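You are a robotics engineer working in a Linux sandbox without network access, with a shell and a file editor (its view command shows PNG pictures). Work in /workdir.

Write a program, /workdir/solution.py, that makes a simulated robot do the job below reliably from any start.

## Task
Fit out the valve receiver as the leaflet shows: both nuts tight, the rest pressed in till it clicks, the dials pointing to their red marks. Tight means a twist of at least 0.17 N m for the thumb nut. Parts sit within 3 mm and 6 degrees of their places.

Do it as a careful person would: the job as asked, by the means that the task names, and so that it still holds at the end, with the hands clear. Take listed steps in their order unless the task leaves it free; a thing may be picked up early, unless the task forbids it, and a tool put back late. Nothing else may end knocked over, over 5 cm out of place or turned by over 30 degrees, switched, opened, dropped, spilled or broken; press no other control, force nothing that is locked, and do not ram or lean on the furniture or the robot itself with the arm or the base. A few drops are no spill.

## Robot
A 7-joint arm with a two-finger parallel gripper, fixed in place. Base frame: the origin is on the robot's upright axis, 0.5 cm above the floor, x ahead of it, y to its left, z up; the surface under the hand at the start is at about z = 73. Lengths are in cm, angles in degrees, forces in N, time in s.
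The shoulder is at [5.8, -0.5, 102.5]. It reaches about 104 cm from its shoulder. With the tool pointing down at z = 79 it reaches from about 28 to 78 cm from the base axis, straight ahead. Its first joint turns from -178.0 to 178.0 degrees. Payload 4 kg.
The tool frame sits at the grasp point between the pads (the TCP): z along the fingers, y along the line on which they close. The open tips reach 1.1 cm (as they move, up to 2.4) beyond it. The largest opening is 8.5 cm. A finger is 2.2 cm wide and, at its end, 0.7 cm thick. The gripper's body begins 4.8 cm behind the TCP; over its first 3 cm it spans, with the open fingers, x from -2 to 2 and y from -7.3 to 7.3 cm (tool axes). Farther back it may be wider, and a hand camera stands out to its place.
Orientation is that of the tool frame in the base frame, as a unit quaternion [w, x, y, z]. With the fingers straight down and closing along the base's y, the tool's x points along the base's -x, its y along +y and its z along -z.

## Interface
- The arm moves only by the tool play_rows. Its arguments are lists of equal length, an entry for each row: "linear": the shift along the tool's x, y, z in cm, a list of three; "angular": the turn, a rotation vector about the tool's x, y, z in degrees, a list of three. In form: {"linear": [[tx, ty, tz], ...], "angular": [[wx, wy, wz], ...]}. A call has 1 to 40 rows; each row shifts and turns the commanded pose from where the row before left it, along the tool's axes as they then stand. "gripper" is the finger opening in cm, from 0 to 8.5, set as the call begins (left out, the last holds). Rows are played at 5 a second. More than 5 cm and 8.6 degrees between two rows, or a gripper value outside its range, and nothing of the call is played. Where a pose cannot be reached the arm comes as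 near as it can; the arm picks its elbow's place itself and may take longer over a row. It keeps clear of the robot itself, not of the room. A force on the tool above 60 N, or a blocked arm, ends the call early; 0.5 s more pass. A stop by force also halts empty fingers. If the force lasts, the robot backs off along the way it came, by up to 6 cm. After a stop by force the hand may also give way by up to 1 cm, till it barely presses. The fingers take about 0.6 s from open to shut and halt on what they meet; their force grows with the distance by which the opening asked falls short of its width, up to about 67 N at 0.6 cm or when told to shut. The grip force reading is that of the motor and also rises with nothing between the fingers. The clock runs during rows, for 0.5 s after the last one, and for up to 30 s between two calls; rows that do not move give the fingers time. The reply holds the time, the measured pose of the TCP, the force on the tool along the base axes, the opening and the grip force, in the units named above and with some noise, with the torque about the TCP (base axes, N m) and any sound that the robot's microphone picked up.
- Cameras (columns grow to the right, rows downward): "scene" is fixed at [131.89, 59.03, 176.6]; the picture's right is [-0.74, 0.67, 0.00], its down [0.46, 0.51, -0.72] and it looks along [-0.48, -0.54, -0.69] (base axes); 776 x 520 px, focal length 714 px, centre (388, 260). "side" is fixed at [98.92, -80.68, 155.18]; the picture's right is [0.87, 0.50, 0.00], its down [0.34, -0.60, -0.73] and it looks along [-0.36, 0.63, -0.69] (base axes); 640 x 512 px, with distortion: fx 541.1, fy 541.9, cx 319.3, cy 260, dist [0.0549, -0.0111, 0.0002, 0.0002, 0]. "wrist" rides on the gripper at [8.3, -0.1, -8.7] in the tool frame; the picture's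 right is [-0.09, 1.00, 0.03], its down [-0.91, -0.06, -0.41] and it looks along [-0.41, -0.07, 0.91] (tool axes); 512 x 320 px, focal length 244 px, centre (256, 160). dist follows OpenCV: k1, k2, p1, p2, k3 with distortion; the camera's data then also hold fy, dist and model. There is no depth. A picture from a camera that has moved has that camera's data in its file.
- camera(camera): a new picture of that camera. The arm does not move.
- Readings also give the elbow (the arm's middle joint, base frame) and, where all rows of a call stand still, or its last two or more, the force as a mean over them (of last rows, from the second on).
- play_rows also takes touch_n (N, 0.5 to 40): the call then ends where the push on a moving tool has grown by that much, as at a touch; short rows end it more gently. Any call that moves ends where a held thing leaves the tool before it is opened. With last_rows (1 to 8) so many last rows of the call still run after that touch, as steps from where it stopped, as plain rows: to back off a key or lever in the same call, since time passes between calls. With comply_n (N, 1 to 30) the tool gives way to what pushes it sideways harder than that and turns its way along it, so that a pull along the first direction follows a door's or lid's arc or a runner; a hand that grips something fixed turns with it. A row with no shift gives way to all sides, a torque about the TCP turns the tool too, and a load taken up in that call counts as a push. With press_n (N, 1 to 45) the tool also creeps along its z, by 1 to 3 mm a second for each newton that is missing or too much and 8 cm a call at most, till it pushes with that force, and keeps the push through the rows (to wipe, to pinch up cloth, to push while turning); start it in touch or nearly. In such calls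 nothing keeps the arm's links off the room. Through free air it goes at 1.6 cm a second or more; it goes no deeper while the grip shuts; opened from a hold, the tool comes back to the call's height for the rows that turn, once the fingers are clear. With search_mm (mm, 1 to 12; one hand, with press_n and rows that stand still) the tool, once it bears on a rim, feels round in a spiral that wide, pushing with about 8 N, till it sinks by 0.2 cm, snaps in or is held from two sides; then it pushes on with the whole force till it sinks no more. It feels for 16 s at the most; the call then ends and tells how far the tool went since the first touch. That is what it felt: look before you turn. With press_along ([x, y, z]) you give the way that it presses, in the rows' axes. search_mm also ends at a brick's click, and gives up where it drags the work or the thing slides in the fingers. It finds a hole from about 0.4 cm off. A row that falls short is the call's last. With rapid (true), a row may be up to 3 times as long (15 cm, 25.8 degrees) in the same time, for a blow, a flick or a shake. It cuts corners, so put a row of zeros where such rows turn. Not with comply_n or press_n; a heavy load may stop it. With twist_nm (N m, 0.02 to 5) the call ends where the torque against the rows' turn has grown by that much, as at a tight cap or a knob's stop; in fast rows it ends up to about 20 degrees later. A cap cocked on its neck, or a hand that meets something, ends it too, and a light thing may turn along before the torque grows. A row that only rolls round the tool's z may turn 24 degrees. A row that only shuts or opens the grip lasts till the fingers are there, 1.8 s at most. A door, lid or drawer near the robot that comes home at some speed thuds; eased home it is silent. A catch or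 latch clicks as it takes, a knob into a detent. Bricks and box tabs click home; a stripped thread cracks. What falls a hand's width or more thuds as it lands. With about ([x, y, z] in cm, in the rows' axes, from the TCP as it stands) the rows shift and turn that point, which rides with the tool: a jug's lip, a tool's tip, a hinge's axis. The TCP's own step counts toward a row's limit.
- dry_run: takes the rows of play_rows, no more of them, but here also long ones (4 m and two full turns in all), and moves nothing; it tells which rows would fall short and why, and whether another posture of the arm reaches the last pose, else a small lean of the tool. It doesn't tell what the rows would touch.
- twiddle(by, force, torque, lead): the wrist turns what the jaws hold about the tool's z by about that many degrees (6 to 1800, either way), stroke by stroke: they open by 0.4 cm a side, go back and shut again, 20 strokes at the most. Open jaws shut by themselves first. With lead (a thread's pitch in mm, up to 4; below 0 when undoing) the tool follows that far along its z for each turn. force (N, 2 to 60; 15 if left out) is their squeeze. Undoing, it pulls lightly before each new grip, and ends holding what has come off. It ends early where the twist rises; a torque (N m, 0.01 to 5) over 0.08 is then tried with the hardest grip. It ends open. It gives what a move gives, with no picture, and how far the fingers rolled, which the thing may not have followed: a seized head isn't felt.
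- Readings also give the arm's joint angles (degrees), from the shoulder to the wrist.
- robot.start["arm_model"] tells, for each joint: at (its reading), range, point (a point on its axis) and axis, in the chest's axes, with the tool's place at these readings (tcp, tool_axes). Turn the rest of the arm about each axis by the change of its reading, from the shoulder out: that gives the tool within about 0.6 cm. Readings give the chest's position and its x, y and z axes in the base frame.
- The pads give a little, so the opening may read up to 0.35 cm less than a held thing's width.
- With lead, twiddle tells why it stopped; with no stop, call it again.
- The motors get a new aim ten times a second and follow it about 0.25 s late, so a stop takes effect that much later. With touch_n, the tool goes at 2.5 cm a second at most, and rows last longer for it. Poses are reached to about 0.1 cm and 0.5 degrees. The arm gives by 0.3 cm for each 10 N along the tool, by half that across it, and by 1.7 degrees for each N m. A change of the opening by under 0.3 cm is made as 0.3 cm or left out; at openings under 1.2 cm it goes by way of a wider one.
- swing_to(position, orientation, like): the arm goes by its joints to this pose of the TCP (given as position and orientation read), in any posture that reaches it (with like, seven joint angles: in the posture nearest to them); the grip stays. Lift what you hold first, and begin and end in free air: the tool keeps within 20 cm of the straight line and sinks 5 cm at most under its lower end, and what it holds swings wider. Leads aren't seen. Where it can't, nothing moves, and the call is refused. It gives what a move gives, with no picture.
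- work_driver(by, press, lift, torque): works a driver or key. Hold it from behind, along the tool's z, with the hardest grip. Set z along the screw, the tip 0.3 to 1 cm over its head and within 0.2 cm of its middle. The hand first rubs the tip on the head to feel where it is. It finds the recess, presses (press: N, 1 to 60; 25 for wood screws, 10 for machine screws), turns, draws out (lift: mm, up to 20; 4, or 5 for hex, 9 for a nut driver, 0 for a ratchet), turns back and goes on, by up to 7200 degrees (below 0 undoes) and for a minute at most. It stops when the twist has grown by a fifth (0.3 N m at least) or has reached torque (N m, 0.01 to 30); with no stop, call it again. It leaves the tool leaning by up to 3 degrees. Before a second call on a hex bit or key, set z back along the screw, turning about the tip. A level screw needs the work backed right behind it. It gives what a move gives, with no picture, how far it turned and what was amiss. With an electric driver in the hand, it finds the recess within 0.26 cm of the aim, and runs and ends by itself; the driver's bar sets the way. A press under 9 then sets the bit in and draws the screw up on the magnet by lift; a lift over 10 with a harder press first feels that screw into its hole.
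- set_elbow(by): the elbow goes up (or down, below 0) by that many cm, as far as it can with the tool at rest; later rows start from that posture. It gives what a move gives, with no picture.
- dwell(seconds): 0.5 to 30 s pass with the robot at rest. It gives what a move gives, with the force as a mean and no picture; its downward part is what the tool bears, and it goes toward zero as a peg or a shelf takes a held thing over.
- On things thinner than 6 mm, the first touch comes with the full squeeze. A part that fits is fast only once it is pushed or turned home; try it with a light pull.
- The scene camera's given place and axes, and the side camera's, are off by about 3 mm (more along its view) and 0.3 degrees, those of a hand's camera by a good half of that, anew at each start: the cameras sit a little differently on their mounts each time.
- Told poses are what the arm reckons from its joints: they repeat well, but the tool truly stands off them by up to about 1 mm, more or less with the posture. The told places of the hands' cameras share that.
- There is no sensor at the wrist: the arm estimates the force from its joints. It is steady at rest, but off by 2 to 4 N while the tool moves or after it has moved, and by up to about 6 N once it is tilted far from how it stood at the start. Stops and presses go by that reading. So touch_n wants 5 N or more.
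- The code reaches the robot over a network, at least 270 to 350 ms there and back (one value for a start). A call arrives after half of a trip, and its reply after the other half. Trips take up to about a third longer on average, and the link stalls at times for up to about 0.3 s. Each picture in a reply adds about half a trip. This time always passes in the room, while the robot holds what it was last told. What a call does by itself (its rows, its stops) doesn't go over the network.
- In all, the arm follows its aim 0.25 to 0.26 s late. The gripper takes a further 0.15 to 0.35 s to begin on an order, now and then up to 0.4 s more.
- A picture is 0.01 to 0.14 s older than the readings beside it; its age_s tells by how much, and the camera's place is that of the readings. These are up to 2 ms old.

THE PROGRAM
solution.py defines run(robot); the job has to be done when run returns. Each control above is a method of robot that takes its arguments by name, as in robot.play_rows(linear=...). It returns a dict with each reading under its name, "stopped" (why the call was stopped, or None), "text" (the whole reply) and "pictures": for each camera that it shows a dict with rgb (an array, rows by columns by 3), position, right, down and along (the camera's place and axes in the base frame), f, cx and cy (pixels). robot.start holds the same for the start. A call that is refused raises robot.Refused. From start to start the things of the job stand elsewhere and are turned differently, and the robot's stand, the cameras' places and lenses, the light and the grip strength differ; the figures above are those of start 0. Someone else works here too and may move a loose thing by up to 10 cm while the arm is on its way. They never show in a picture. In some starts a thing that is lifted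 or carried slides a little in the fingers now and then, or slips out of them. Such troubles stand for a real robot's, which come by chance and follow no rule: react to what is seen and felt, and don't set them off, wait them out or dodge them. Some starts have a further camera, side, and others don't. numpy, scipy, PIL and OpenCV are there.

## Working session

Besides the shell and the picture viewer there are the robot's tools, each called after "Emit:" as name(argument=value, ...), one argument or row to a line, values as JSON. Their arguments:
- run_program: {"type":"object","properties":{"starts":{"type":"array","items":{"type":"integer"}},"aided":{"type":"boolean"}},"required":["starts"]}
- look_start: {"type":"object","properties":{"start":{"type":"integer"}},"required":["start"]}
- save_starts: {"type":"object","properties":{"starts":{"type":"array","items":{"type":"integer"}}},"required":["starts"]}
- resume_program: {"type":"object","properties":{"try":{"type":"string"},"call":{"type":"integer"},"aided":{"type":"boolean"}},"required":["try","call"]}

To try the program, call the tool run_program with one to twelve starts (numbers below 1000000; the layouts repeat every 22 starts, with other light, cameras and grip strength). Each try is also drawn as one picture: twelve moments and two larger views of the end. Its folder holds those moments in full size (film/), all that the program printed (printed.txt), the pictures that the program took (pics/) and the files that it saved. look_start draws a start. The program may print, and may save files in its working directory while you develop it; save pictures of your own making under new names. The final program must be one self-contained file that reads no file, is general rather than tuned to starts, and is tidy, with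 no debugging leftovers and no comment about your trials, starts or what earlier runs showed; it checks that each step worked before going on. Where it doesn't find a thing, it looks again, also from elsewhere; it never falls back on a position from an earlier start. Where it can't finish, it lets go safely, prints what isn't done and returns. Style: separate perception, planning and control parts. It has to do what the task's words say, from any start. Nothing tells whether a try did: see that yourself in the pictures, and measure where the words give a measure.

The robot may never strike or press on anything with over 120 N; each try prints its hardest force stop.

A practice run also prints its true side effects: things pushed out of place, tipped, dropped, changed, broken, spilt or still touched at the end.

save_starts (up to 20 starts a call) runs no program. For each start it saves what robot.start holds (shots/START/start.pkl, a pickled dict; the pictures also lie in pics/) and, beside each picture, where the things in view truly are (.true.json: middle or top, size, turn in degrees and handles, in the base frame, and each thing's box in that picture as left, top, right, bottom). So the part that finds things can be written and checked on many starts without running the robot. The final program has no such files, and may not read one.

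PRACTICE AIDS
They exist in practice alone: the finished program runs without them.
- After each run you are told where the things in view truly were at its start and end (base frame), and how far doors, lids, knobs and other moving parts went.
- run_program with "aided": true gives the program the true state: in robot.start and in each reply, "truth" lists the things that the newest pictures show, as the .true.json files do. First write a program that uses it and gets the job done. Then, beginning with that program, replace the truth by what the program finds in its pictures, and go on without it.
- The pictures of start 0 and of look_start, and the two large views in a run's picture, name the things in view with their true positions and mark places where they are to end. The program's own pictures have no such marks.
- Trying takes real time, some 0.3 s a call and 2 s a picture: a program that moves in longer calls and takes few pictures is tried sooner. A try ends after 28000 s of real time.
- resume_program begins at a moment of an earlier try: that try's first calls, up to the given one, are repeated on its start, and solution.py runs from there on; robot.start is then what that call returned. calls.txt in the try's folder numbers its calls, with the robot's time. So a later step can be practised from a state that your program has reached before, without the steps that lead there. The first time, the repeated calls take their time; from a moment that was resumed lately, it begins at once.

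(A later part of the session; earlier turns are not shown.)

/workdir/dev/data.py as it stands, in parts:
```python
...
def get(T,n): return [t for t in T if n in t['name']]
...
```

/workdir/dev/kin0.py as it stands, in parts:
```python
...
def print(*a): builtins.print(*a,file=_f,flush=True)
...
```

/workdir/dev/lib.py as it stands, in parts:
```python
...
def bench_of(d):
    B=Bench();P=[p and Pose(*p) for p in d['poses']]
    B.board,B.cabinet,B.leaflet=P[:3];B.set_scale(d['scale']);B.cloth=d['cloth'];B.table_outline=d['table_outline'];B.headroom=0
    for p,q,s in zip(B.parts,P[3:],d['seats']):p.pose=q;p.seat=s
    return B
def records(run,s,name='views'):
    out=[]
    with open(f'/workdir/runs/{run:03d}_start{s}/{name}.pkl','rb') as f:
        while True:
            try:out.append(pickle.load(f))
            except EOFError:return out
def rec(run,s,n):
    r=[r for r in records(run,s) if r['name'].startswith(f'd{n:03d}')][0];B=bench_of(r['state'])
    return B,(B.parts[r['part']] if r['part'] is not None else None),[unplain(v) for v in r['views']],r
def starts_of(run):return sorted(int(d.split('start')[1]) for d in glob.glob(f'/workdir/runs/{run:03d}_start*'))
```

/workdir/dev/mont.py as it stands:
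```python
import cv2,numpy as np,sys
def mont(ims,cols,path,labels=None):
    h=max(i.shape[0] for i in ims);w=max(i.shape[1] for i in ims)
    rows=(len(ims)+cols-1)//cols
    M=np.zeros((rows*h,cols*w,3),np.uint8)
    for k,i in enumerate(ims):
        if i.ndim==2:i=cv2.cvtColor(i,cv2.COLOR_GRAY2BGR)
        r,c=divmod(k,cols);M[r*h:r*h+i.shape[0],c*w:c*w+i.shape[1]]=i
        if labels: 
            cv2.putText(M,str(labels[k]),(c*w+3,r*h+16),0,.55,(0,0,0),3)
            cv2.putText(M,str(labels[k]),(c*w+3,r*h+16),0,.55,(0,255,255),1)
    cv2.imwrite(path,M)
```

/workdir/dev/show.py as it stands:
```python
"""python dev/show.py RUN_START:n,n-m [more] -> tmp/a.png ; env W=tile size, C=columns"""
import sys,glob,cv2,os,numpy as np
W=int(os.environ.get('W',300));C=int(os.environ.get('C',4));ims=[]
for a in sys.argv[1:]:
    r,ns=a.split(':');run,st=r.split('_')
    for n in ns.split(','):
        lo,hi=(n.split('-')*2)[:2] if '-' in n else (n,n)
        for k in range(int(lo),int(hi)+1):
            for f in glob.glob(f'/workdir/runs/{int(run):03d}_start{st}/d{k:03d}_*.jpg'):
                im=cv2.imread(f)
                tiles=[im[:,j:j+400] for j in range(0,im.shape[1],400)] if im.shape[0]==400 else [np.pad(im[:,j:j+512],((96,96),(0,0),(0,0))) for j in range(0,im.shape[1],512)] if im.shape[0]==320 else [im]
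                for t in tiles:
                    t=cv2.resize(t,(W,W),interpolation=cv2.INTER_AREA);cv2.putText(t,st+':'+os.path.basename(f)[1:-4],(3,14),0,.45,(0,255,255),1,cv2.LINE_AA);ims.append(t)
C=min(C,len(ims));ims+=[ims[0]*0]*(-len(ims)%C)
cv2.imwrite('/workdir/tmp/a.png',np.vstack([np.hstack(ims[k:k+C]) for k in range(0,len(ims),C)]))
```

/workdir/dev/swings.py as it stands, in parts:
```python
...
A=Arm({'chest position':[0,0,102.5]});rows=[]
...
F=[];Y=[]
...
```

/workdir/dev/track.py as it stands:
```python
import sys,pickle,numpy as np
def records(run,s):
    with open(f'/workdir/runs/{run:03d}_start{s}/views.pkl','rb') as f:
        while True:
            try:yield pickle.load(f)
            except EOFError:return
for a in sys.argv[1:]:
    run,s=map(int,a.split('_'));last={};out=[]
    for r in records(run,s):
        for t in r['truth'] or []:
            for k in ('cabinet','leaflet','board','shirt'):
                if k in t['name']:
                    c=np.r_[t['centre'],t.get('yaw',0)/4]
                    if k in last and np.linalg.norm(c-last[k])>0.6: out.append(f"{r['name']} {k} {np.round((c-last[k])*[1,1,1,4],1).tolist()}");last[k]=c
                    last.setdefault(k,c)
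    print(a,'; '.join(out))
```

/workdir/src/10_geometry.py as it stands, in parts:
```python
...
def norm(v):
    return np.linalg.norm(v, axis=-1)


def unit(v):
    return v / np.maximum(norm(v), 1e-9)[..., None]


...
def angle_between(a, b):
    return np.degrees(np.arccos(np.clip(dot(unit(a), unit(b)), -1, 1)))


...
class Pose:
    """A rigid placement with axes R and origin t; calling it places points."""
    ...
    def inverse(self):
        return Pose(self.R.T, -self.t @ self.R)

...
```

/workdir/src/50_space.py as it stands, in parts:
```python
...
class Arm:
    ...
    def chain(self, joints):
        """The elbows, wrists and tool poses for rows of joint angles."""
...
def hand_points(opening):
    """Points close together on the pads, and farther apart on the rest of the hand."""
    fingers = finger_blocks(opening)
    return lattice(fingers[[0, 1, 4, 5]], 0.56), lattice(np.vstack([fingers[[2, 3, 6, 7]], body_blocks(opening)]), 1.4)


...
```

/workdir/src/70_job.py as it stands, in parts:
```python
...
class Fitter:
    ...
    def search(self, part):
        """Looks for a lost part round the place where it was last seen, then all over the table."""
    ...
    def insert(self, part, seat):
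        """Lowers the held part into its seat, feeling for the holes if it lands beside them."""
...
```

```bash
cd /workdir && cat >> dev/swings.py <<'EOF'
print('@')
H=[r for r in rows if r[3]]
for k in np.argsort([f['tdev'] for f in F]):
    o,a,b,h=H[k];f=F[k]
    if (not o and f['tdev']<10) or (o and f['tdev']>19):
        T=A.chain(np.linspace(a,b,5))[2]
        print(o,a.astype(int),b.astype(int),'tdev',round(f['tdev']),'lean',angle_between(T.axis,-Z).round().astype(int),'y',np.degrees(np.arcsin(T.R[:,2,1])).round().astype(int),'z',T.t[[0,-1],2].round(),'off',round(f['off']))
EOF
python dev/swings.py 009 | sed -n '/@/,$p' | tr -s ' '
```

```text
@
0 [-44 27 8 138 52 -23 -55] [30 43 0 85 48 86 47] tdev 4 lean [33 23 28 42 55] y [-15 14 27 20 -1] z [84. 96.] off 11
0 [-43 51 -1 86 -60 50 -60] [ 19 21 0 125 -71 -21 49] tdev 4 lean [44 37 35 38 45] y [ 0 -24 -35 -24 0] z [84. 94.] off 7
0 [ 34 38 0 92 -47 30 66] [ 55 44 0 85 -84 -14 103] tdev 5 lean [35 42 48 52 54] y [-6 2 9 17 24] z [90. 95.] off 3
0 [-16 67 -4 34 46 -2 106] [-20 70 -1 30 95 -47 102] tdev 6 lean [81 87 89 87 80] y [32 21 10 0 -7] z [108. 106.] off 5
0 [ 54 18 -8 125 95 -38 -51] [ 36 28 -4 104 27 9 -66] tdev 7 lean [51 52 52 47 40] y [ 0 -3 -9 -17 -23] z [98. 95.] off 10
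0 [ 56 19 -6 123 97 -38 -53] [ 37 30 -3 101 29 11 -66] tdev 7 lean [50 52 51 47 39] y [ 1 -2 -7 -14 -20] z [98. 94.] off 10
0 [ 1 52 4 86 94 63 -60] [ 9 31 0 134 157 33 7] tdev 7 lean [76 74 68 59 47] y [71 69 46 21 1] z [97. 87.] off 8
0 [-13 57 -1 70 -47 12 -30] [ 15 39 0 117 -74 -54 29] tdev 8 lean [46 48 51 56 63] y [-45 -43 -33 -17 3] z [85. 93.] off 6
0 [ 38 29 0 104 23 8 -60] [ 60 18 0 125 93 -41 -50] tdev 8 lean [40 48 52 53 51] y [-21 -14 -7 -2 0] z [94. 98.] off 10
0 [ 37 32 -2 99 29 12 -63] [ 61 19 0 124 95 -41 -51] tdev 8 lean [39 47 51 52 50] y [-18 -12 -5 -1 0] z [93. 97.] off 11
0 [-70 33 -2 103 90 -35 -58] [-42 46 -1 71 34 36 -53] tdev 10 lean [55 55 53 47 36] y [0 4 5 3 1] z [97. 93.] off 10
1 [ 40 67 2 34 38 110 -125] [ -21 12 2 108 -39 43 -107] tdev 19 lean [50 28 7 17 34] y [0 6 6 3 1] z [ 93. 102.] off 5
1 [ -7 52 -1 49 13 85 -115] [-39 54 0 63 -14 70 123] tdev 21 lean [13 8 7 10 15] y [ 1 8 -1 -9 0] z [92. 83.] off 1
1 [-34 59 -1 50 1 71 -72] [ 4 63 0 29 -21 90 107] tdev 21 lean [ 0 5 10 16 21] y [ 0 -4 -10 -9 4] z [83. 92.] off 6
1 [-51 61 -2 51 -50 80 110] [21 41 0 61 28 97 57] tdev 23 lean [51 34 19 19 34] y [ 0 -11 -17 -13 -1] z [ 92. 102.] off 10
1 [-29 69 -2 39 -25 63 44] [ -18 70 6 16 18 112 -125] tdev 26 lean [26 14 5 16 29] y [-14 -14 2 12 0] z [80. 92.] off 4
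1 [-36 45 -3 63 -19 77 126] [ 26 69 2 34 -2 76 -124] tdev 27 lean [21 16 11 5 1] y [ 7 -10 -11 -2 -1] z [94. 80.] off 7
1 [-75 51 0 89 -75 53 131] [ 10 56 1 36 30 108 58] tdev 34 lean [54 44 27 19 36] y [ 1 -6 -16 -17 1] z [ 87. 100.] off 12
1 [ 5 38 -4 59 -41 98 108] [ 28 58 2 59 36 30 -53] tdev 34 lean [46 23 10 25 42] y [ 0 -12 1 11 1] z [110. 87.] off 11
1 [ -23 72 3 32 26 106 -134] [19 36 -1 71 32 90 60] tdev 60 lean [41 39 38 36 35] y [ 1 27 38 24 0] z [ 85. 102.] off 5
1 [ -13 75 3 25 34 96 -114] [18 47 0 75 46 75 58] tdev 73 lean [40 42 43 44 45] y [ 0 27 43 31 1] z [84. 93.] off 3
1 [ -13 74 4 27 33 94 -114] [17 48 0 74 46 76 58] tdev 74 lean [40 42 43 45 46] y [-1 27 43 31 0] z [84. 92.] off 3
1 [29 54 3 74 60 20 99] [ -6 21 1 126 -26 -13 19] tdev 79 lean [46 39 39 43 45] y [ 1 29 38 23 0] z [86. 94.] off 3
1 [ 36 67 3 52 42 96 -132] [ 9 41 -1 98 64 35 70] tdev 81 lean [56 52 47 43 38] y [-1 34 47 29 1] z [86. 86.] off 5
```

```bash
cd /workdir && W=270 C=6 python dev/show.py 9_1:25-30 9_3:19-24 9_2:22-27 9_3:60-63,65,66 && awk '/d024_inspect/,/d030_done/' runs/009_start1/log.txt | grep -E '^(hold|width|plan|d0|grasp|hover)' | cut -c1-220
```

```text
d024_inspect_condenser q 0.94 true-est [ 0.02 -0.04 -0.02] tilt 90/89 yaw -55.0/-55
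plan direct 3.4 lean 44.0 [0.75 0.   2.3 ] 3.6
hover shift [-0.06 -0.08 -0.01]
d025_hover_condenser q 0.91 true-est [ 0.07  0.04 -0.01] tilt 90/89 yaw -55.0/124
grasp error [-0.01  0.02  0.06]
width 2.64 for 2.7
hold q 0.46 [0.08 0.   0.07] [-0.19  0.36  0.21] other 0.46 [-0.03  0.    0.24] [-0.19  0.03  0.21] 
d026_lifted_condenser q 0.42 true-est [ 0.07  0.08 -0.01] tilt 90/89 yaw -55.0/125
hold q 0.34 [0.09 0.   0.07] [-0.29  0.33  0.2 ] other 0.80 [-0.12 -0.03  0.89] [-1.71 16.17 -1.2 ] SLID
d027_seat_condenser q 0.76 true-est [-0.67  0.03  0.54] tilt 1/16 yaw 81.0/-100
hold q 0.85 [-0.02  0.03 -0.02] [0.23 1.15 0.23] other 0.73 [-0.1   0.05  0.11] [-0.25 -0.79  0.05] 
d028_seat_condenser q 0.83 true-est [-0.42  0.01  0.77] tilt 17/1 yaw 81.0/-99
d029_in_condenser q 0.38 true-est [-0.49  0.01  0.7 ] tilt 18/0 yaw 81.0/-99
d030_done_condenser q 0.11 true-est [-1.97  0.1  -0.36] tilt 41/0 yaw 81.0/81
```

View /workdir/tmp/a.png

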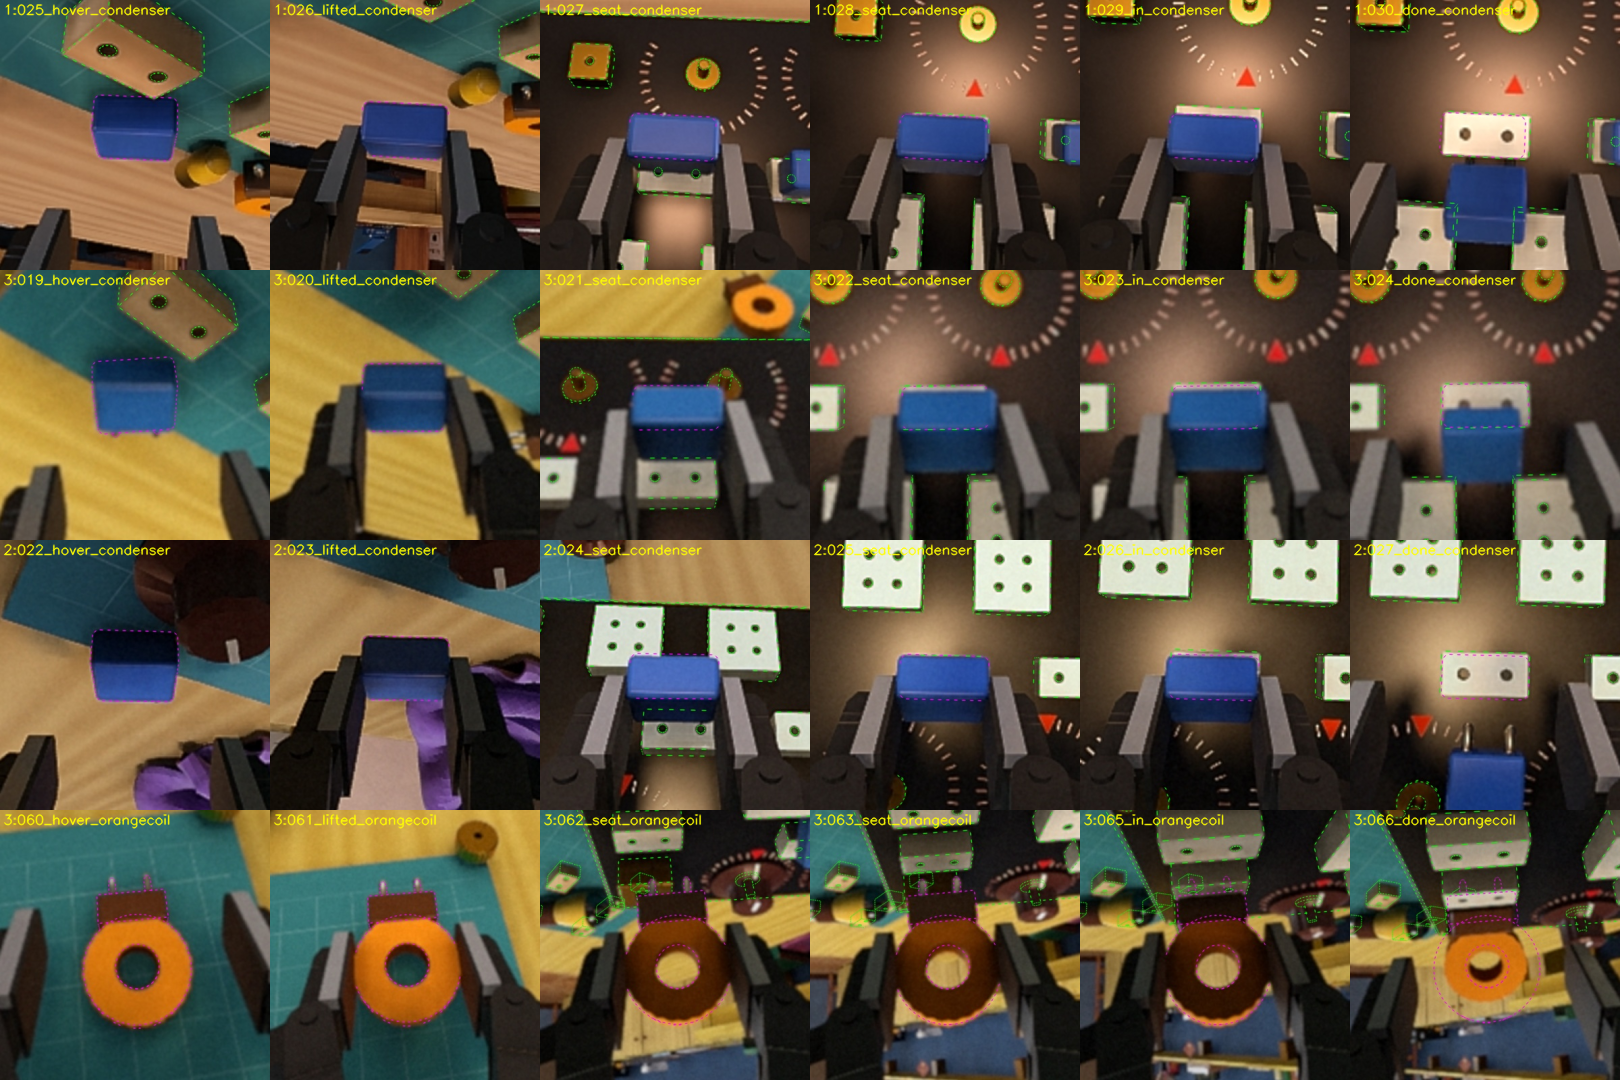

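```bash
cd /workdir
for s in 1 2 3 8 10 14 18; do grep -A1 -E '^hold' runs/009_start$s/log.txt | grep -v '^--' | paste - - | python -c "
import sys,re
for l in sys.stdin:
    l=re.sub(r' +',' ',l.strip()).replace('[ ','[')
    m=re.search(r'true-est \[([^]]*)\]',l)
    if not m: continue
    e=max(abs(float(x)) for x in m[1].split())
    if 'SLID' in l or e>0.27: print($s,re.sub(r'\] \[[^]]*\] other','] other',l).replace('true-est','').replace('hold ',''))
"; done | cut -c1-200
```

```text
1 q 0.59 [-0.1 0.04 -0. ] other 0.73 [0.07 0.01 -0.05] [-7.78 1.53 -1.89] SLID	d117_lifted_redvalve q 0.73  [-0.07 -0.04 -0.13] tilt 85/86 yaw -127.0/50
1 q 0.27 [0.04 -0.01 0.02] other 0.28 [0.04 -0.01 0.06] [1.52 5.23 1.02] 	d146_lifted_horn q 0.29  [0.05 -0.07 0.39] tilt 90/95 yaw 26.0/138
2 q -0.01 [0.15 -0.05 0.06] other 0.12 [-0.78 -0.12 0.94] [3.67 32.43 8.31] SLID	d005_lifted_transformer q 0.25  [0.7 -0.38 -2.07] tilt 0/33 yaw 170.0/164
2 q -0.07 [0.01 0.04 -0.01] other 0.37 [0.18 0.41 0.89] [7.28 -18.85 -18.67] SLID	d030_lifted_condenser q 0.44  [-0.25 -0.64 0.94] tilt 90/69 yaw 142.0/145
3 q 0.37 [0.04 0.07 0.06] other 0.55 [-0.72 -0.09 0.93] [1.25 -20.38 3.05] SLID	d027_lifted_condenser q 0.61  [-0. 0.59 0.93] tilt 90/101 yaw 140.0/137
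3 q 0.24 [0.05 0.01 0.05] other 0.34 [-0.81 0.08 0.96] [1.73 3.96 -0.02] SLID	d030_lifted_condenser q 0.45  [0.02 0.5 1.19] tilt 90/95 yaw -178.0/-177
3 q 0.45 [0.01 -0.01 0.01] other 0.79 [-0.02 -0.01 0.04] [1.99 0.22 -6.38] SLID	d058_lifted_orangecoil q 0.81  [0.11 0.02 0.08] tilt 90/89 yaw -108.0/-110
8 q -0.09 [-0.08 0.02 -0.02] other -0.04 [0.97 -0.74 -0.29] [-18.32 5.56 0.71] 	d136_lifted_horn q -0.09  [-0.93 -2. -0.6 ] tilt 105/102 yaw 21.0/177
10 q -0.07 [-0.07 -0.05 -0.08] other 0.16 [1.84 -0.11 0.07] [-7.34 72.97 -9.93] SLID	d029_lifted_condenser q 0.31  [-0.26 1.06 -1.08] tilt 90/101 yaw -60.0/-100
10 q -0.01 [0.01 -0.01 0.01] other -0.04 [-0.04 0.1 0.06] [-12.24 -19.99 8.02] 	d060_lifted_pilotlight q -0.02  [-0.17 -1.04 0.01] tilt 87/87 yaw -2.0/-123
14 q 0.19 [0.05 0.01 0.06] other 0.52 [0.18 -0.01 0.16] [-0.09 -7.54 0.17] SLID	d079_lifted_goldvalve q 0.54  [0.04 0.06 -0.07] tilt 77/78 yaw -3.0/-157
```

```bash
cd /workdir && cat > dev/slides.py <<'EOF'
import sys;sys.path.insert(0,'dev')
from lib import *
run=int(sys.argv[1])
for s in starts_of(run):
    if not os.path.exists(f'runs/{run:03d}_start{s}/views.pkl'):continue
    ref=None;out=[]
    for r in records(run,s):
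        tag=r['name'].split('_')[1]
        if tag not in('lifted','seat') or not r['truth']:continue
        key={'orangecoil':'orange','greencoil':'green','pilotlight':'pilot','thumbnut':'nut'}.get(r['name'].split('_')[2],r['name'].split('_')[2].replace('valve',' valve'))
        tool=Pose(*r['views'][0]['tool']);ts=[t for t in r['truth'] if key in t['name']]
        if not ts:continue
        t=min(ts,key=lambda t:norm(t['centre']-tool.t));c=tool.inverse(np.array(t['centre']))
        if tag=='seat' and norm(c-ref)>.22:out.append(f"{r['name']} {(c-ref).round(1)}")
        ref=c
    print(s,out)
EOF
python dev/slides.py 9; W=260 C=6 python dev/show.py 9_2:4,5,29,30 9_3:26,27,29,30 9_10:28,29,59,60; awk '/d003_inspect/,/TROUBLE/' runs/009_start2/log.txt | cut -c1-250 | head -20
```

```text
1 []
2 []
3 []
8 ['d068_seat_orangecoil [-0.1 -0.  -0.2]']
10 []
14 ['d083_seat_goldvalve [-0.2  0.1 -0.1]', 'd105_seat_redvalve [-0.1  0.2 -0.3]']
18 ['d072_seat_orangecoil [0.  0.2 0. ]', 'd080_seat_greencoil [-0.2 -0.1 -0.1]']
d003_inspect_transformer q 0.81 true-est [-0.05 -0.07 -0.08] tilt 0/1 yaw 173.0/174
plan direct 0.6 lean 23.0 [0.   0.   1.06] 4.9
   . 58 89.1 play_ {'n': 2, 'd': [0.0, 0.0, 0.0], 'gripper': 4.9} p [39.23, 25.27, 84.39] F [-0.08, -2.03, -1.76] T [0.38, -0.02, 0.0] g 4.91 0.0 q [44, 25, 2, 120, 15, 24, -27] 
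   . 59 90.3 play_ {'n': 2, 'd': [0.65, 0.21, -2.92]} p [39.27, 25.27, 87.41] F [0.4, -1.3, -2.5] T [0.14, 0.03, -0.08] g 4.91 0.0 q [42, 22, 0, 118, 14, 30, -25] 
   . 60 95.2 swing {} p [46.53, 38.69, 96.39] F [0.2, -1.4, -1.7] T [0.27, -0.01, -0.15] g 4.91 0.0 q [45, 19, 1, 119, -63, -2, 34] 
   . 61 100.3 swing {} p [40.83, 24.07, 91.81] F [1.0, -2.2, -1.4] T [0.37, 0.09, -0.12] g 4.91 0.1 q [45, 17, -4, 119, -144, -35, 98] 
   . 62 102.3 play_ {'n': 6, 'd': [-4.69, 0.09, 10.99]} p [40.78, 23.93, 79.92] F [-0.2, -1.1, -1.7] T [0.21, -0.03, -0.08] g 4.91 0.0 q [58, 33, 14, 127, -122, -12, 71] 
hover shift [0.   0.02 0.  ]
d004_hover_transformer q 0.78 true-est [-0.05 -0.09 -0.08] tilt 0/1 yaw 173.0/173
   . 64 105.4 play_ {'n': 8, 'd': [-1.16, -0.11, 2.83], 'touch_n': 7} p [40.83, 24.06, 76.85] F [0.7, -1.3, -2.7] T [0.17, -0.03, -0.06] g 4.91 0.0 q [67, 40, 25, 128, -118, -4, 63] 
grasp error [-0.01 -0.02  0.01]
   . 65 107.5 play_ {'n': 2, 'd': [0.0, 0.0, 0.0], 'gripper': 0.0} p [40.81, 24.08, 76.86] F [0.46, -1.79, -1.43] T [0.14, -0.13, -0.18] g 3.13 51.9 q [67, 40, 25, 128, -118, -4, 63] 
width 3.13 for 3.1
   . 66 109.1 play_ {'n': 4, 'd': [1.19, -0.01, -2.75]} p [40.81, 24.06, 79.97] F [0.0, -1.6, -0.8] T [0.12, 0.08, -0.11] g 2.19 2.8 q [60, 33, 16, 127, -124, -12, 71] 
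hold q -0.01 [ 0.15 -0.05  0.06] [0.97 9.17 0.03] other 0.12 [-0.78 -0.12  0.94] [ 3.67 32.43  8.31] SLID
d005_lifted_transformer q 0.25 true-est [ 0.7  -0.38 -2.07] tilt 0/33 yaw 170.0/164
seating inf lean 8.0
seating 0.2 lean 21.0
   . 68 111.7 play_ {'n': 5, 'd': [4.78, -0.03, -11.01]} p [40.84, 24.02, 91.95] F [0.8, -2.1, -1.4] T [0.49, 0.22, 0.01] g 1.77 51.9 q [43, 17, -6, 119, -143, -37, 96] 
   . swing_to REFUSED it found no way there; nothing moved
```

View /workdir/tmp/a.png

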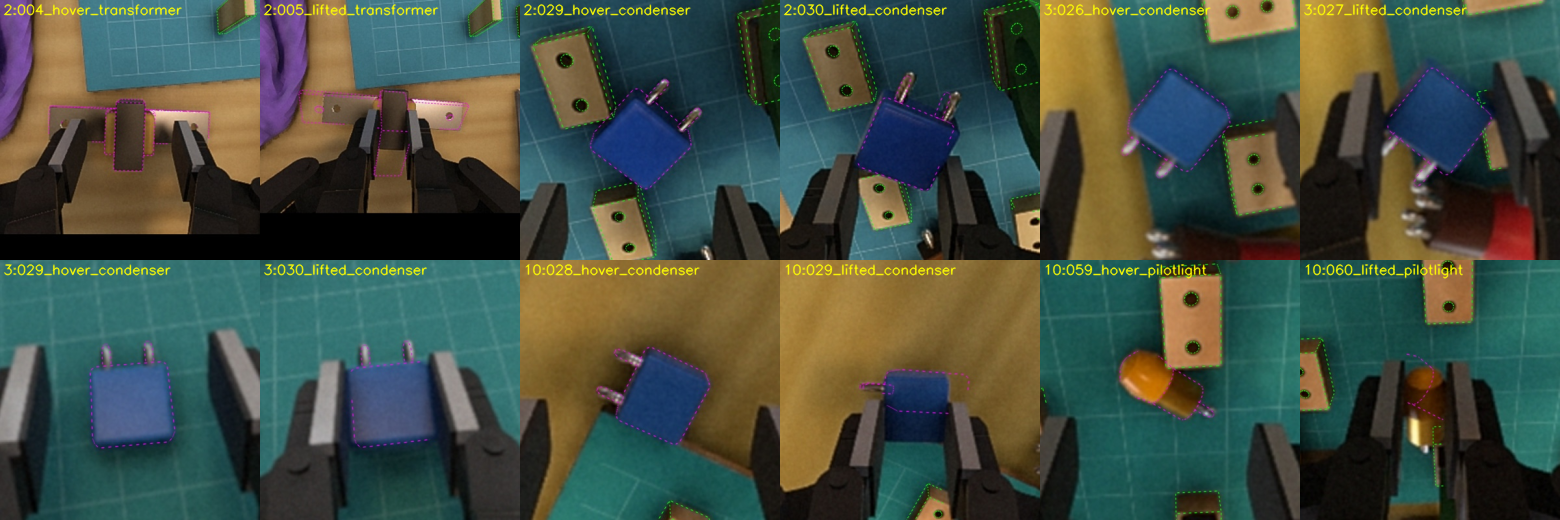

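```bash
cd /workdir && cat > dev/errs.py <<'EOF'
import sys;sys.path.insert(0,'dev')
from lib import *
from collections import defaultdict
run=int(sys.argv[1]);E=defaultdict(list)
for s in starts_of(run):
    if not os.path.exists(f'runs/{run:03d}_start{s}/views.pkl'):continue
    R=records(run,s);B0=bench_of(R[0]['state']);cs=[t for r in R for t in r['truth'] or [] if 'cabinet' in t['name']]
    print(s,'scale est %.4f true %.4f'%(B0.scale,np.mean([(t['size'][0]+t['size'][1])/46 for t in cs[:1]])),cs[0]['size'])
    for r in R:
        tag=r['name'].split('_')[1]
        if tag not in('inspect','hover','lifted','stuck','seat') or not r['truth']:continue
        P=r['state']['poses'][3+r['part']]
        if not P:continue
        p=B0.parts[r['part']];p.pose=Pose(*P)
        key={'orange coil':'orange','green coil':'green','pilot light':'pilot','thumb nut':'nut'}.get(p.kind.name,p.kind.name)
        ts=[t for t in r['truth'] if key in t['name']]
        if not ts:continue
        t=min(ts,key=lambda t:norm(t['centre']-p.middle));e=t['centre']-p.middle
        v=r['views'][-1];cam=Pose(*v['camera']);tool=Pose(*v['tool']);ray=unit(p.middle-cam.t);M=np.array([ray,np.cross(tool.R[:,1],ray),tool.R[:,1],Z])
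        if norm(e)<.4:E[p.kind.name.split()[-1],tag].append(M@e)
        c=[t for t in r['truth'] if 'cabinet' in t['name']]
        if tag=='seat' and c:E['cab%d'%s,tag].append(M@(c[0]['centre']-Pose(*r['state']['poses'][1])(B0.cabinet_shape.middle)))
for k in sorted(E):
    e=np.array(E[k]);print(k,len(e),'ray,up,side,z',e.mean(0).round(2),e.std(0).round(2))
EOF
python dev/errs.py 9
```

```text
1 scale est 0.9441 true 0.9435 [28.3, 15.1, 7.0]
2 scale est 0.9812 true 0.9804 [29.4, 15.7, 7.2]
3 scale est 0.9624 true 0.9630 [28.9, 15.4, 7.1]
8 scale est 0.9876 true 0.9870 [29.6, 15.8, 7.3]
10 scale est 0.9582 true 0.9565 [28.7, 15.3, 7.1]
14 scale est 0.9272 true 0.9261 [27.8, 14.8, 6.9]
18 scale est 0.9922 true 0.9891 [29.7, 15.8, 7.3]
('cab1', 'seat') 40 ray,up,side,z [-0.07  0.08 -0.01 -0.02] [0.14 0.18 0.05 0.05]
('cab10', 'seat') 24 ray,up,side,z [-0.04  0.02  0.02 -0.  ] [0.05 0.03 0.03 0.03]
('cab14', 'seat') 36 ray,up,side,z [-0.04  0.05  0.02 -0.02] [0.07 0.03 0.04 0.04]
('cab18', 'seat') 34 ray,up,side,z [ 0.04  0.01 -0.02 -0.04] [0.06 0.07 0.08 0.05]
('cab2', 'seat') 12 ray,up,side,z [-0.    0.07  0.12 -0.07] [0.08 0.08 0.03 0.05]
('cab3', 'seat') 38 ray,up,side,z [-0.07  0.06  0.01 -0.02] [0.05 0.05 0.03 0.05]
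('cab8', 'seat') 32 ray,up,side,z [ 0.   -0.01  0.01 -0.  ] [0.11 0.07 0.08 0.12]
('coil', 'hover') 22 ray,up,side,z [ 0.02  0.07 -0.   -0.04] [0.09 0.06 0.04 0.08]
('coil', 'inspect') 22 ray,up,side,z [ 0.01  0.04 -0.01 -0.04] [0.07 0.06 0.11 0.08]
('coil', 'lifted') 17 ray,up,side,z [ 0.04  0.05 -0.02 -0.04] [0.1  0.07 0.05 0.08]
('coil', 'seat') 26 ray,up,side,z [ 0.11  0.04  0.   -0.09] [0.08 0.07 0.06 0.06]
('coil', 'stuck') 8 ray,up,side,z [ 0.14  0.05  0.02 -0.09] [0.1  0.06 0.04 0.08]
('condenser', 'hover') 24 ray,up,side,z [ 0.01  0.01 -0.02 -0.01] [0.05 0.07 0.06 0.04]
('condenser', 'inspect') 25 ray,up,side,z [ 0.01 -0.    0.01 -0.01] [0.05 0.05 0.06 0.04]
('condenser', 'lifted') 20 ray,up,side,z [ 0.03 -0.   -0.03 -0.02] [0.06 0.06 0.04 0.06]
('condenser', 'seat') 24 ray,up,side,z [-0.03  0.01  0.   -0.01] [0.1  0.07 0.09 0.07]
('condenser', 'stuck') 8 ray,up,side,z [ 0.02  0.05 -0.01 -0.06] [0.08 0.08 0.08 0.08]
('dial', 'hover') 13 ray,up,side,z [ 0.01  0.01 -0.01 -0.01] [0.04 0.05 0.06 0.04]
('dial', 'inspect') 13 ray,up,side,z [-0.01  0.01 -0.   -0.01] [0.05 0.05 0.05 0.04]
('dial', 'lifted') 13 ray,up,side,z [ 0.  0. -0. -0.] [0.07 0.05 0.06 0.07]
('dial', 'seat') 28 ray,up,side,z [ 0.03  0.02 -0.01 -0.04] [0.05 0.05 0.07 0.05]
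('dial', 'stuck') 4 ray,up,side,z [ 0.04 -0.01  0.02 -0.02] [0.05 0.04 0.02 0.03]
('horn', 'hover') 14 ray,up,side,z [ 0.03  0.08 -0.03 -0.02] [0.16 0.12 0.06 0.17]
('horn', 'inspect') 14 ray,up,side,z [-0.03  0.02 -0.   -0.02] [0.19 0.07 0.1  0.17]
('horn', 'lifted') 5 ray,up,side,z [-0.08  0.02 -0.06  0.02] [0.22 0.09 0.04 0.21]
('horn', 'seat') 8 ray,up,side,z [-0.13 -0.   -0.02  0.05] [0.1  0.14 0.06 0.1 ]
('horn', 'stuck') 3 ray,up,side,z [-0.1   0.04 -0.07 -0.02] [0.12 0.21 0.03 0.16]
('light', 'hover') 15 ray,up,side,z [ 0.04  0.01 -0.01 -0.05] [0.06 0.06 0.05 0.06]
('light', 'inspect') 15 ray,up,side,z [ 0.02  0.03 -0.01 -0.05] [0.06 0.06 0.07 0.06]
('light', 'lifted') 6 ray,up,side,z [ 0.03 -0.01 -0.05 -0.01] [0.07 0.07 0.06 0.05]
('light', 'seat') 8 ray,up,side,z [ 0.06 -0.05  0.01  0.03] [0.04 0.04 0.04 0.04]
('light', 'stuck') 3 ray,up,side,z [ 0.1  -0.02  0.01 -0.02] [0.03 0.04 0.07 0.03]
('nut', 'hover') 7 ray,up,side,z [ 0.01 -0.05  0.    0.02] [0.08 0.03 0.03 0.06]
('nut', 'inspect') 8 ray,up,side,z [-0.01 -0.01  0.04  0.01] [0.09 0.04 0.04 0.06]
('nut', 'lifted') 7 ray,up,side,z [ 0.   -0.04 -0.    0.02] [0.08 0.04 0.04 0.07]
('nut', 'seat') 14 ray,up,side,z [-0.01 -0.03 -0.    0.03] [0.07 0.06 0.05 0.06]
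('nut', 'stuck') 1 ray,up,side,z [ 0.03  0.01  0.   -0.02] [0. 0. 0. 0.]
('transformer', 'hover') 8 ray,up,side,z [0.   0.01 0.05 0.  ] [0.05 0.05 0.05 0.05]
('transformer', 'inspect') 8 ray,up,side,z [-0.05 -0.   -0.04  0.  ] [0.07 0.04 0.08 0.05]
('transformer', 'lifted') 7 ray,up,side,z [-0.03 -0.01 -0.01  0.04] [0.06 0.04 0.05 0.05]
('transformer', 'seat') 14 ray,up,side,z [-0.01 -0.01 -0.    0.02] [0.05 0.05 0.05 0.05]
('valve', 'hover') 35 ray,up,side,z [ 0.01  0.02 -0.01  0.  ] [0.07 0.07 0.06 0.07]
('valve', 'inspect') 36 ray,up,side,z [-0.01  0.01  0.    0.01] [0.07 0.05 0.07 0.08]
('valve', 'lifted') 35 ray,up,side,z [ 0.03  0.03 -0.01 -0.02] [0.08 0.07 0.06 0.08]
('valve', 'seat') 87 ray,up,side,z [-0.    0.02 -0.   -0.01] [0.09 0.05 0.04 0.05]
('valve', 'stuck') 44 ray,up,side,z [ 0.01  0.01  0.   -0.01] [0.09 0.06 0.04 0.07]
```

```bash
cd /workdir && W=260 C=6 python dev/show.py 9_1:45,46,60,61 9_14:135,136 9_10:52,53 9_8:130,131,136 9_10:113,114,117,118 9_3:53; for a in "1 d046" "1 d061" "14 d136" "10 d053" "8 d131"; do set -- $a; grep -A3 "^$2" runs/009_start$1/log.txt | cut -c1-210; done
```

```text
d046_hover_pilotlight q 0.80 true-est [-0.03 -0.06  0.01] tilt 85/84 yaw 77.0/-76
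   . 289 626.5 play_ {'n': 8, 'd': [-2.23, -0.07, 1.96], 'touch_n': 7} p [64.87, -19.96, 80.33] F [0.0, 0.3, -1.6] T [0.1, -0.23, 0.09] g 2.04 0.0 q [-35, 50, 0, 108, 70, -37, -29] {'stopped': 'stopped in row 4
   . 290 627.8 play_ {'n': 2, 'd': [0.0, 0.0, 0.0], 'gripper': 2.05} p [64.78, -20.02, 80.35] F [0.35, 0.59, -1.35] T [0.07, -0.19, 0.06] g 2.04 0.2 q [-35, 50, 0, 108, 70, -37, -29] 
   . 291 629.4 play_ {'n': 4, 'd': [2.25, 0.0, -1.98]} p [64.77, -20.03, 83.3] F [0.3, 0.9, -3.6] T [0.09, -0.26, -0.03] g 2.04 0.0 q [-36, 46, -1, 108, 75, -35, -35] 
d061_hover_orangecoil q 1.08 true-est [-0.11 -0.11  0.01] tilt 91/91 yaw 141.0/142
   . 380 835.0 play_ {'n': 9, 'd': [1.72, 0.06, 3.1], 'touch_n': 7} p [66.29, -15.0, 81.37] F [-2.7, -0.8, -0.5] T [-0.19, -0.08, 0.08] g 5.79 0.1 q [-28, 52, -1, 78, -38, 51, -76] {'stopped': 'stopped in row 3
   . 381 836.3 play_ {'n': 2, 'd': [0.0, 0.0, 0.0], 'gripper': 5.8} p [66.31, -14.99, 81.39] F [-2.7, -1.26, -0.25] T [-0.12, -0.09, 0.1] g 5.79 0.5 q [-28, 52, -1, 78, -38, 50, -76] 
   . 382 837.9 play_ {'n': 4, 'd': [-1.47, 0.0, -2.62]} p [66.25, -14.79, 84.45] F [-2.1, 1.5, -1.3] T [-0.09, -0.27, -0.14] g 5.79 0.1 q [-28, 49, 0, 77, -37, 54, -78] 
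d136_hover_horn q 0.52 true-est [ 0.03 -0.09 -0.14] tilt 0/0 yaw 42.0/-48
   . 694 1521.6 play_ {'n': 12, 'd': [-2.44, 0.1, 4.0], 'touch_n': 7} p [75.21, 29.31, 84.7] F [0.7, -1.2, 4.7] T [-0.01, 0.0, -0.04] g 2.39 0.7 q [33, 72, 3, 22, 21, 81, -84] {'stopped': 'stopped in row 4: the
   . 695 1522.8 play_ {'n': 2, 'd': [0.0, 0.0, 0.0], 'gripper': 3.3} p [75.07, 29.38, 84.47] F [0.41, -2.59, 4.73] T [0.0, 0.42, 0.07] g 3.36 1.4 q [33, 73, 3, 21, 21, 82, -83] 
   . 696 1524.5 play_ {'n': 4, 'd': [1.23, 0.0, -2.74]} p [75.04, 29.48, 87.42] F [0.3, 1.0, 1.6] T [-0.23, 0.23, -0.04] g 3.36 0.2 q [33, 72, 3, 17, 21, 86, -82] 
d053_hover_pilotlight q 0.84 true-est [ 0.03  0.03 -0.08] tilt 87/84 yaw -101.0/-118
   . 316 673.2 play_ {'n': 8, 'd': [-0.35, 0.04, 3.04], 'touch_n': 7} p [56.64, -30.49, 78.2] F [-0.7, 2.2, -1.2] T [-0.3, -0.01, -0.2] g 3.44 0.0 q [-39, 52, 0, 79, -21, 48, 24] 
grasp error [-0.07  0.01  0.03]
   . 317 675.0 play_ {'n': 2, 'd': [0.0, 0.0, 0.0], 'gripper': 0.0} p [56.79, -30.68, 78.67] F [-1.03, 2.31, 1.47] T [-0.5, -0.13, -0.41] g 0.0 47.9 q [-39, 52, 0, 79, -21, 48, 24] 
d131_hover_horn q 0.59 true-est [ 0.   -0.02  0.18] tilt 104/104 yaw 24.0/175
   . 702 1596.9 play_ {'n': 8, 'd': [-2.14, -0.04, 2.17], 'touch_n': 7} p [47.98, 37.01, 78.1] F [1.9, -1.3, 1.2] T [0.39, 0.42, -0.15] g 6.23 0.0 q [59, 74, 2, 43, 29, 96, -138] {'hardest press of base, trunk 
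grasp error [-0.02  0.04 -0.02]
   . 703 1599.1 play_ {'n': 2, 'd': [0.0, 0.0, 0.0], 'gripper': 0.0} p [48.47, 37.6, 79.57] F [3.77, 1.8, 10.24] T [0.1, 0.48, 0.11] g 0.47 93.2 q [59, 73, 3, 42, 30, 97, -137] {'hardest press of base, trunk or
```

View /workdir/tmp/a.png

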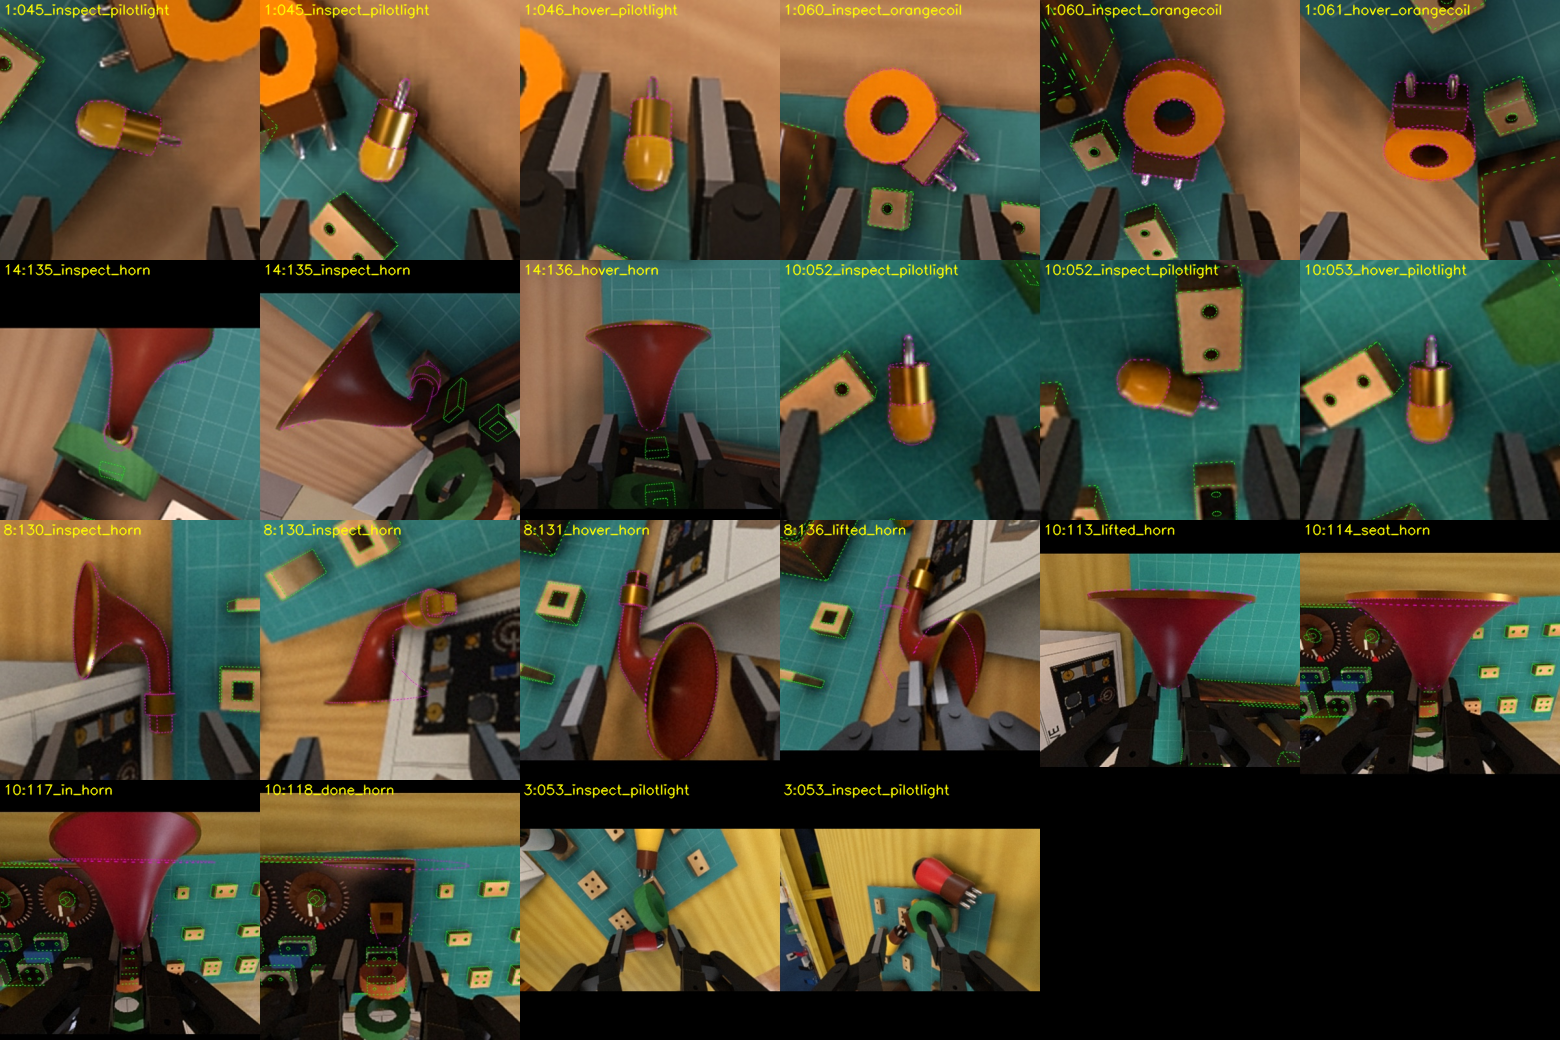

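```bash
cd /workdir && cat > tmp/t.py <<'EOF'
import sys;sys.path.insert(0,'dev')
from lib import *
from scipy.spatial import cKDTree
for n,p in((46,[64.87,-19.96,80.33]),(61,[66.29,-15.0,81.37]),(63,None),(65,None)):
    B,part,V,r=rec(9,1,n);tool=Pose(V[0].tool.R,p or V[0].tool.t)
    P=np.vstack(hand_points(round(V[0].opening,1)))
    for name,sh,po in [('cab',B.cabinet_shape,B.cabinet),('leaf',B.leaflet_shape,B.leaflet),('hold',B.holder_shape,B.board)]+[(q.kind.name,q.shape,q.pose) for q in B.parts if q.pose and q is not part]:
        d,i=cKDTree(po(sh.cloud)).query(tool(P))
        if d.min()<1.5:print(n,name,d.min().round(2),P[d.argmin()],tool.inverse(po(sh.cloud)[i[d.argmin()]]))
    print([(t['name'][-14:],t['centre'],t.get('tilt')) for t in r['truth'] if norm(t['centre']-tool.t)<11])
EOF
python tmp/t.py; for s in 1 2 3 8 10 14 18; do grep -E '^   [a-z].* q ' runs/009_start$s/log.txt | head -14 | python -c "
import sys,re
o=[]
for l in sys.stdin:
    m=re.search(r'true-est \[([^]]*)\]',l)
    if ' q 0.00' in l or float(l.split(' q ')[1].split()[0])<.5 or (m and max(abs(float(x)) for x in m[1].split())>.5): o.append(' '.join(l.split()))
print($s,o)"; done; awk '/d152_in/,/d153/' runs/009_start1/log.txt | grep pressed; W=260 C=6 python dev/show.py 9_8:39,40,42,44 9_2:43,45
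```

```text
[('ge tuning coil', [65.9, -15.4, 75.7], 91), ('pilot light', [66.6, -19.6, 75.7], 85)]
61 cab 0.65 [-1.1   3.7   1.96] [-1.52  3.91  2.4 ]
[('ge tuning coil', [65.9, -15.4, 75.7], 91)]
63 cab 0.61 [-1.1   3.7   1.96] [-1.52  4.01  2.27]
[('ge tuning coil', [65.9, -15.4, 75.7], 91)]
65 cab 0.71 [-1.1   3.3   2.12] [-1.67  3.65  2.35]
[('ge tuning coil', [65.9, -15.4, 75.7], 91)]
1 ['green coil q 0.00', 'red valve q 0.00']
2 ['transformer q 0.00', 'green coil q 0.42 true-est [0.24 1.13 0.36] tilt 0/70 yaw 90.0/94', 'horn q 0.80 true-est [-0.3 -0.1 -0.6] tilt 90/91 yaw 1.0/88']
3 ['thumb nut q 0.00', 'condenser q 0.65 true-est [-0.64 -0.78 -0.8 ] tilt 90/17 yaw 139.0/-47', 'pilot light q 0.00', 'green coil q 0.52 true-est [1.16 0.31 0.53] tilt 0/17 yaw 96.0/92']
8 ['thumb nut q 0.00', 'horn q 0.00']
10 ['orange coil q 0.00']
14 []
18 ['condenser q 0.00', 'silver valve q 0.38 true-est [0.19 0.2 0.42] tilt 0/1 yaw 93.0/-31']
pressed 14 [0.1  0.02 0.03] [-0.13 -1.05 -0.07] [-4.28  1.63 13.27]
pressed 22 [ 0.37 -0.01 -0.06] [-0.08 -1.92 -0.22] [-3.52  1.48 20.58]
pressed 32 [ 0.53  0.01 -0.13] [ 0.04 -3.04 -0.48] [-3.91  1.19 31.44]
pressed 45 [ 0.71  0.02 -0.17] [ 0.15 -4.53 -0.27] [-4.85  1.91 44.4 ]
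pressed 45 [ 0.72  0.03 -0.17] [ 0.15 -4.53 -0.27] [-3.42  0.95 44.51]
```

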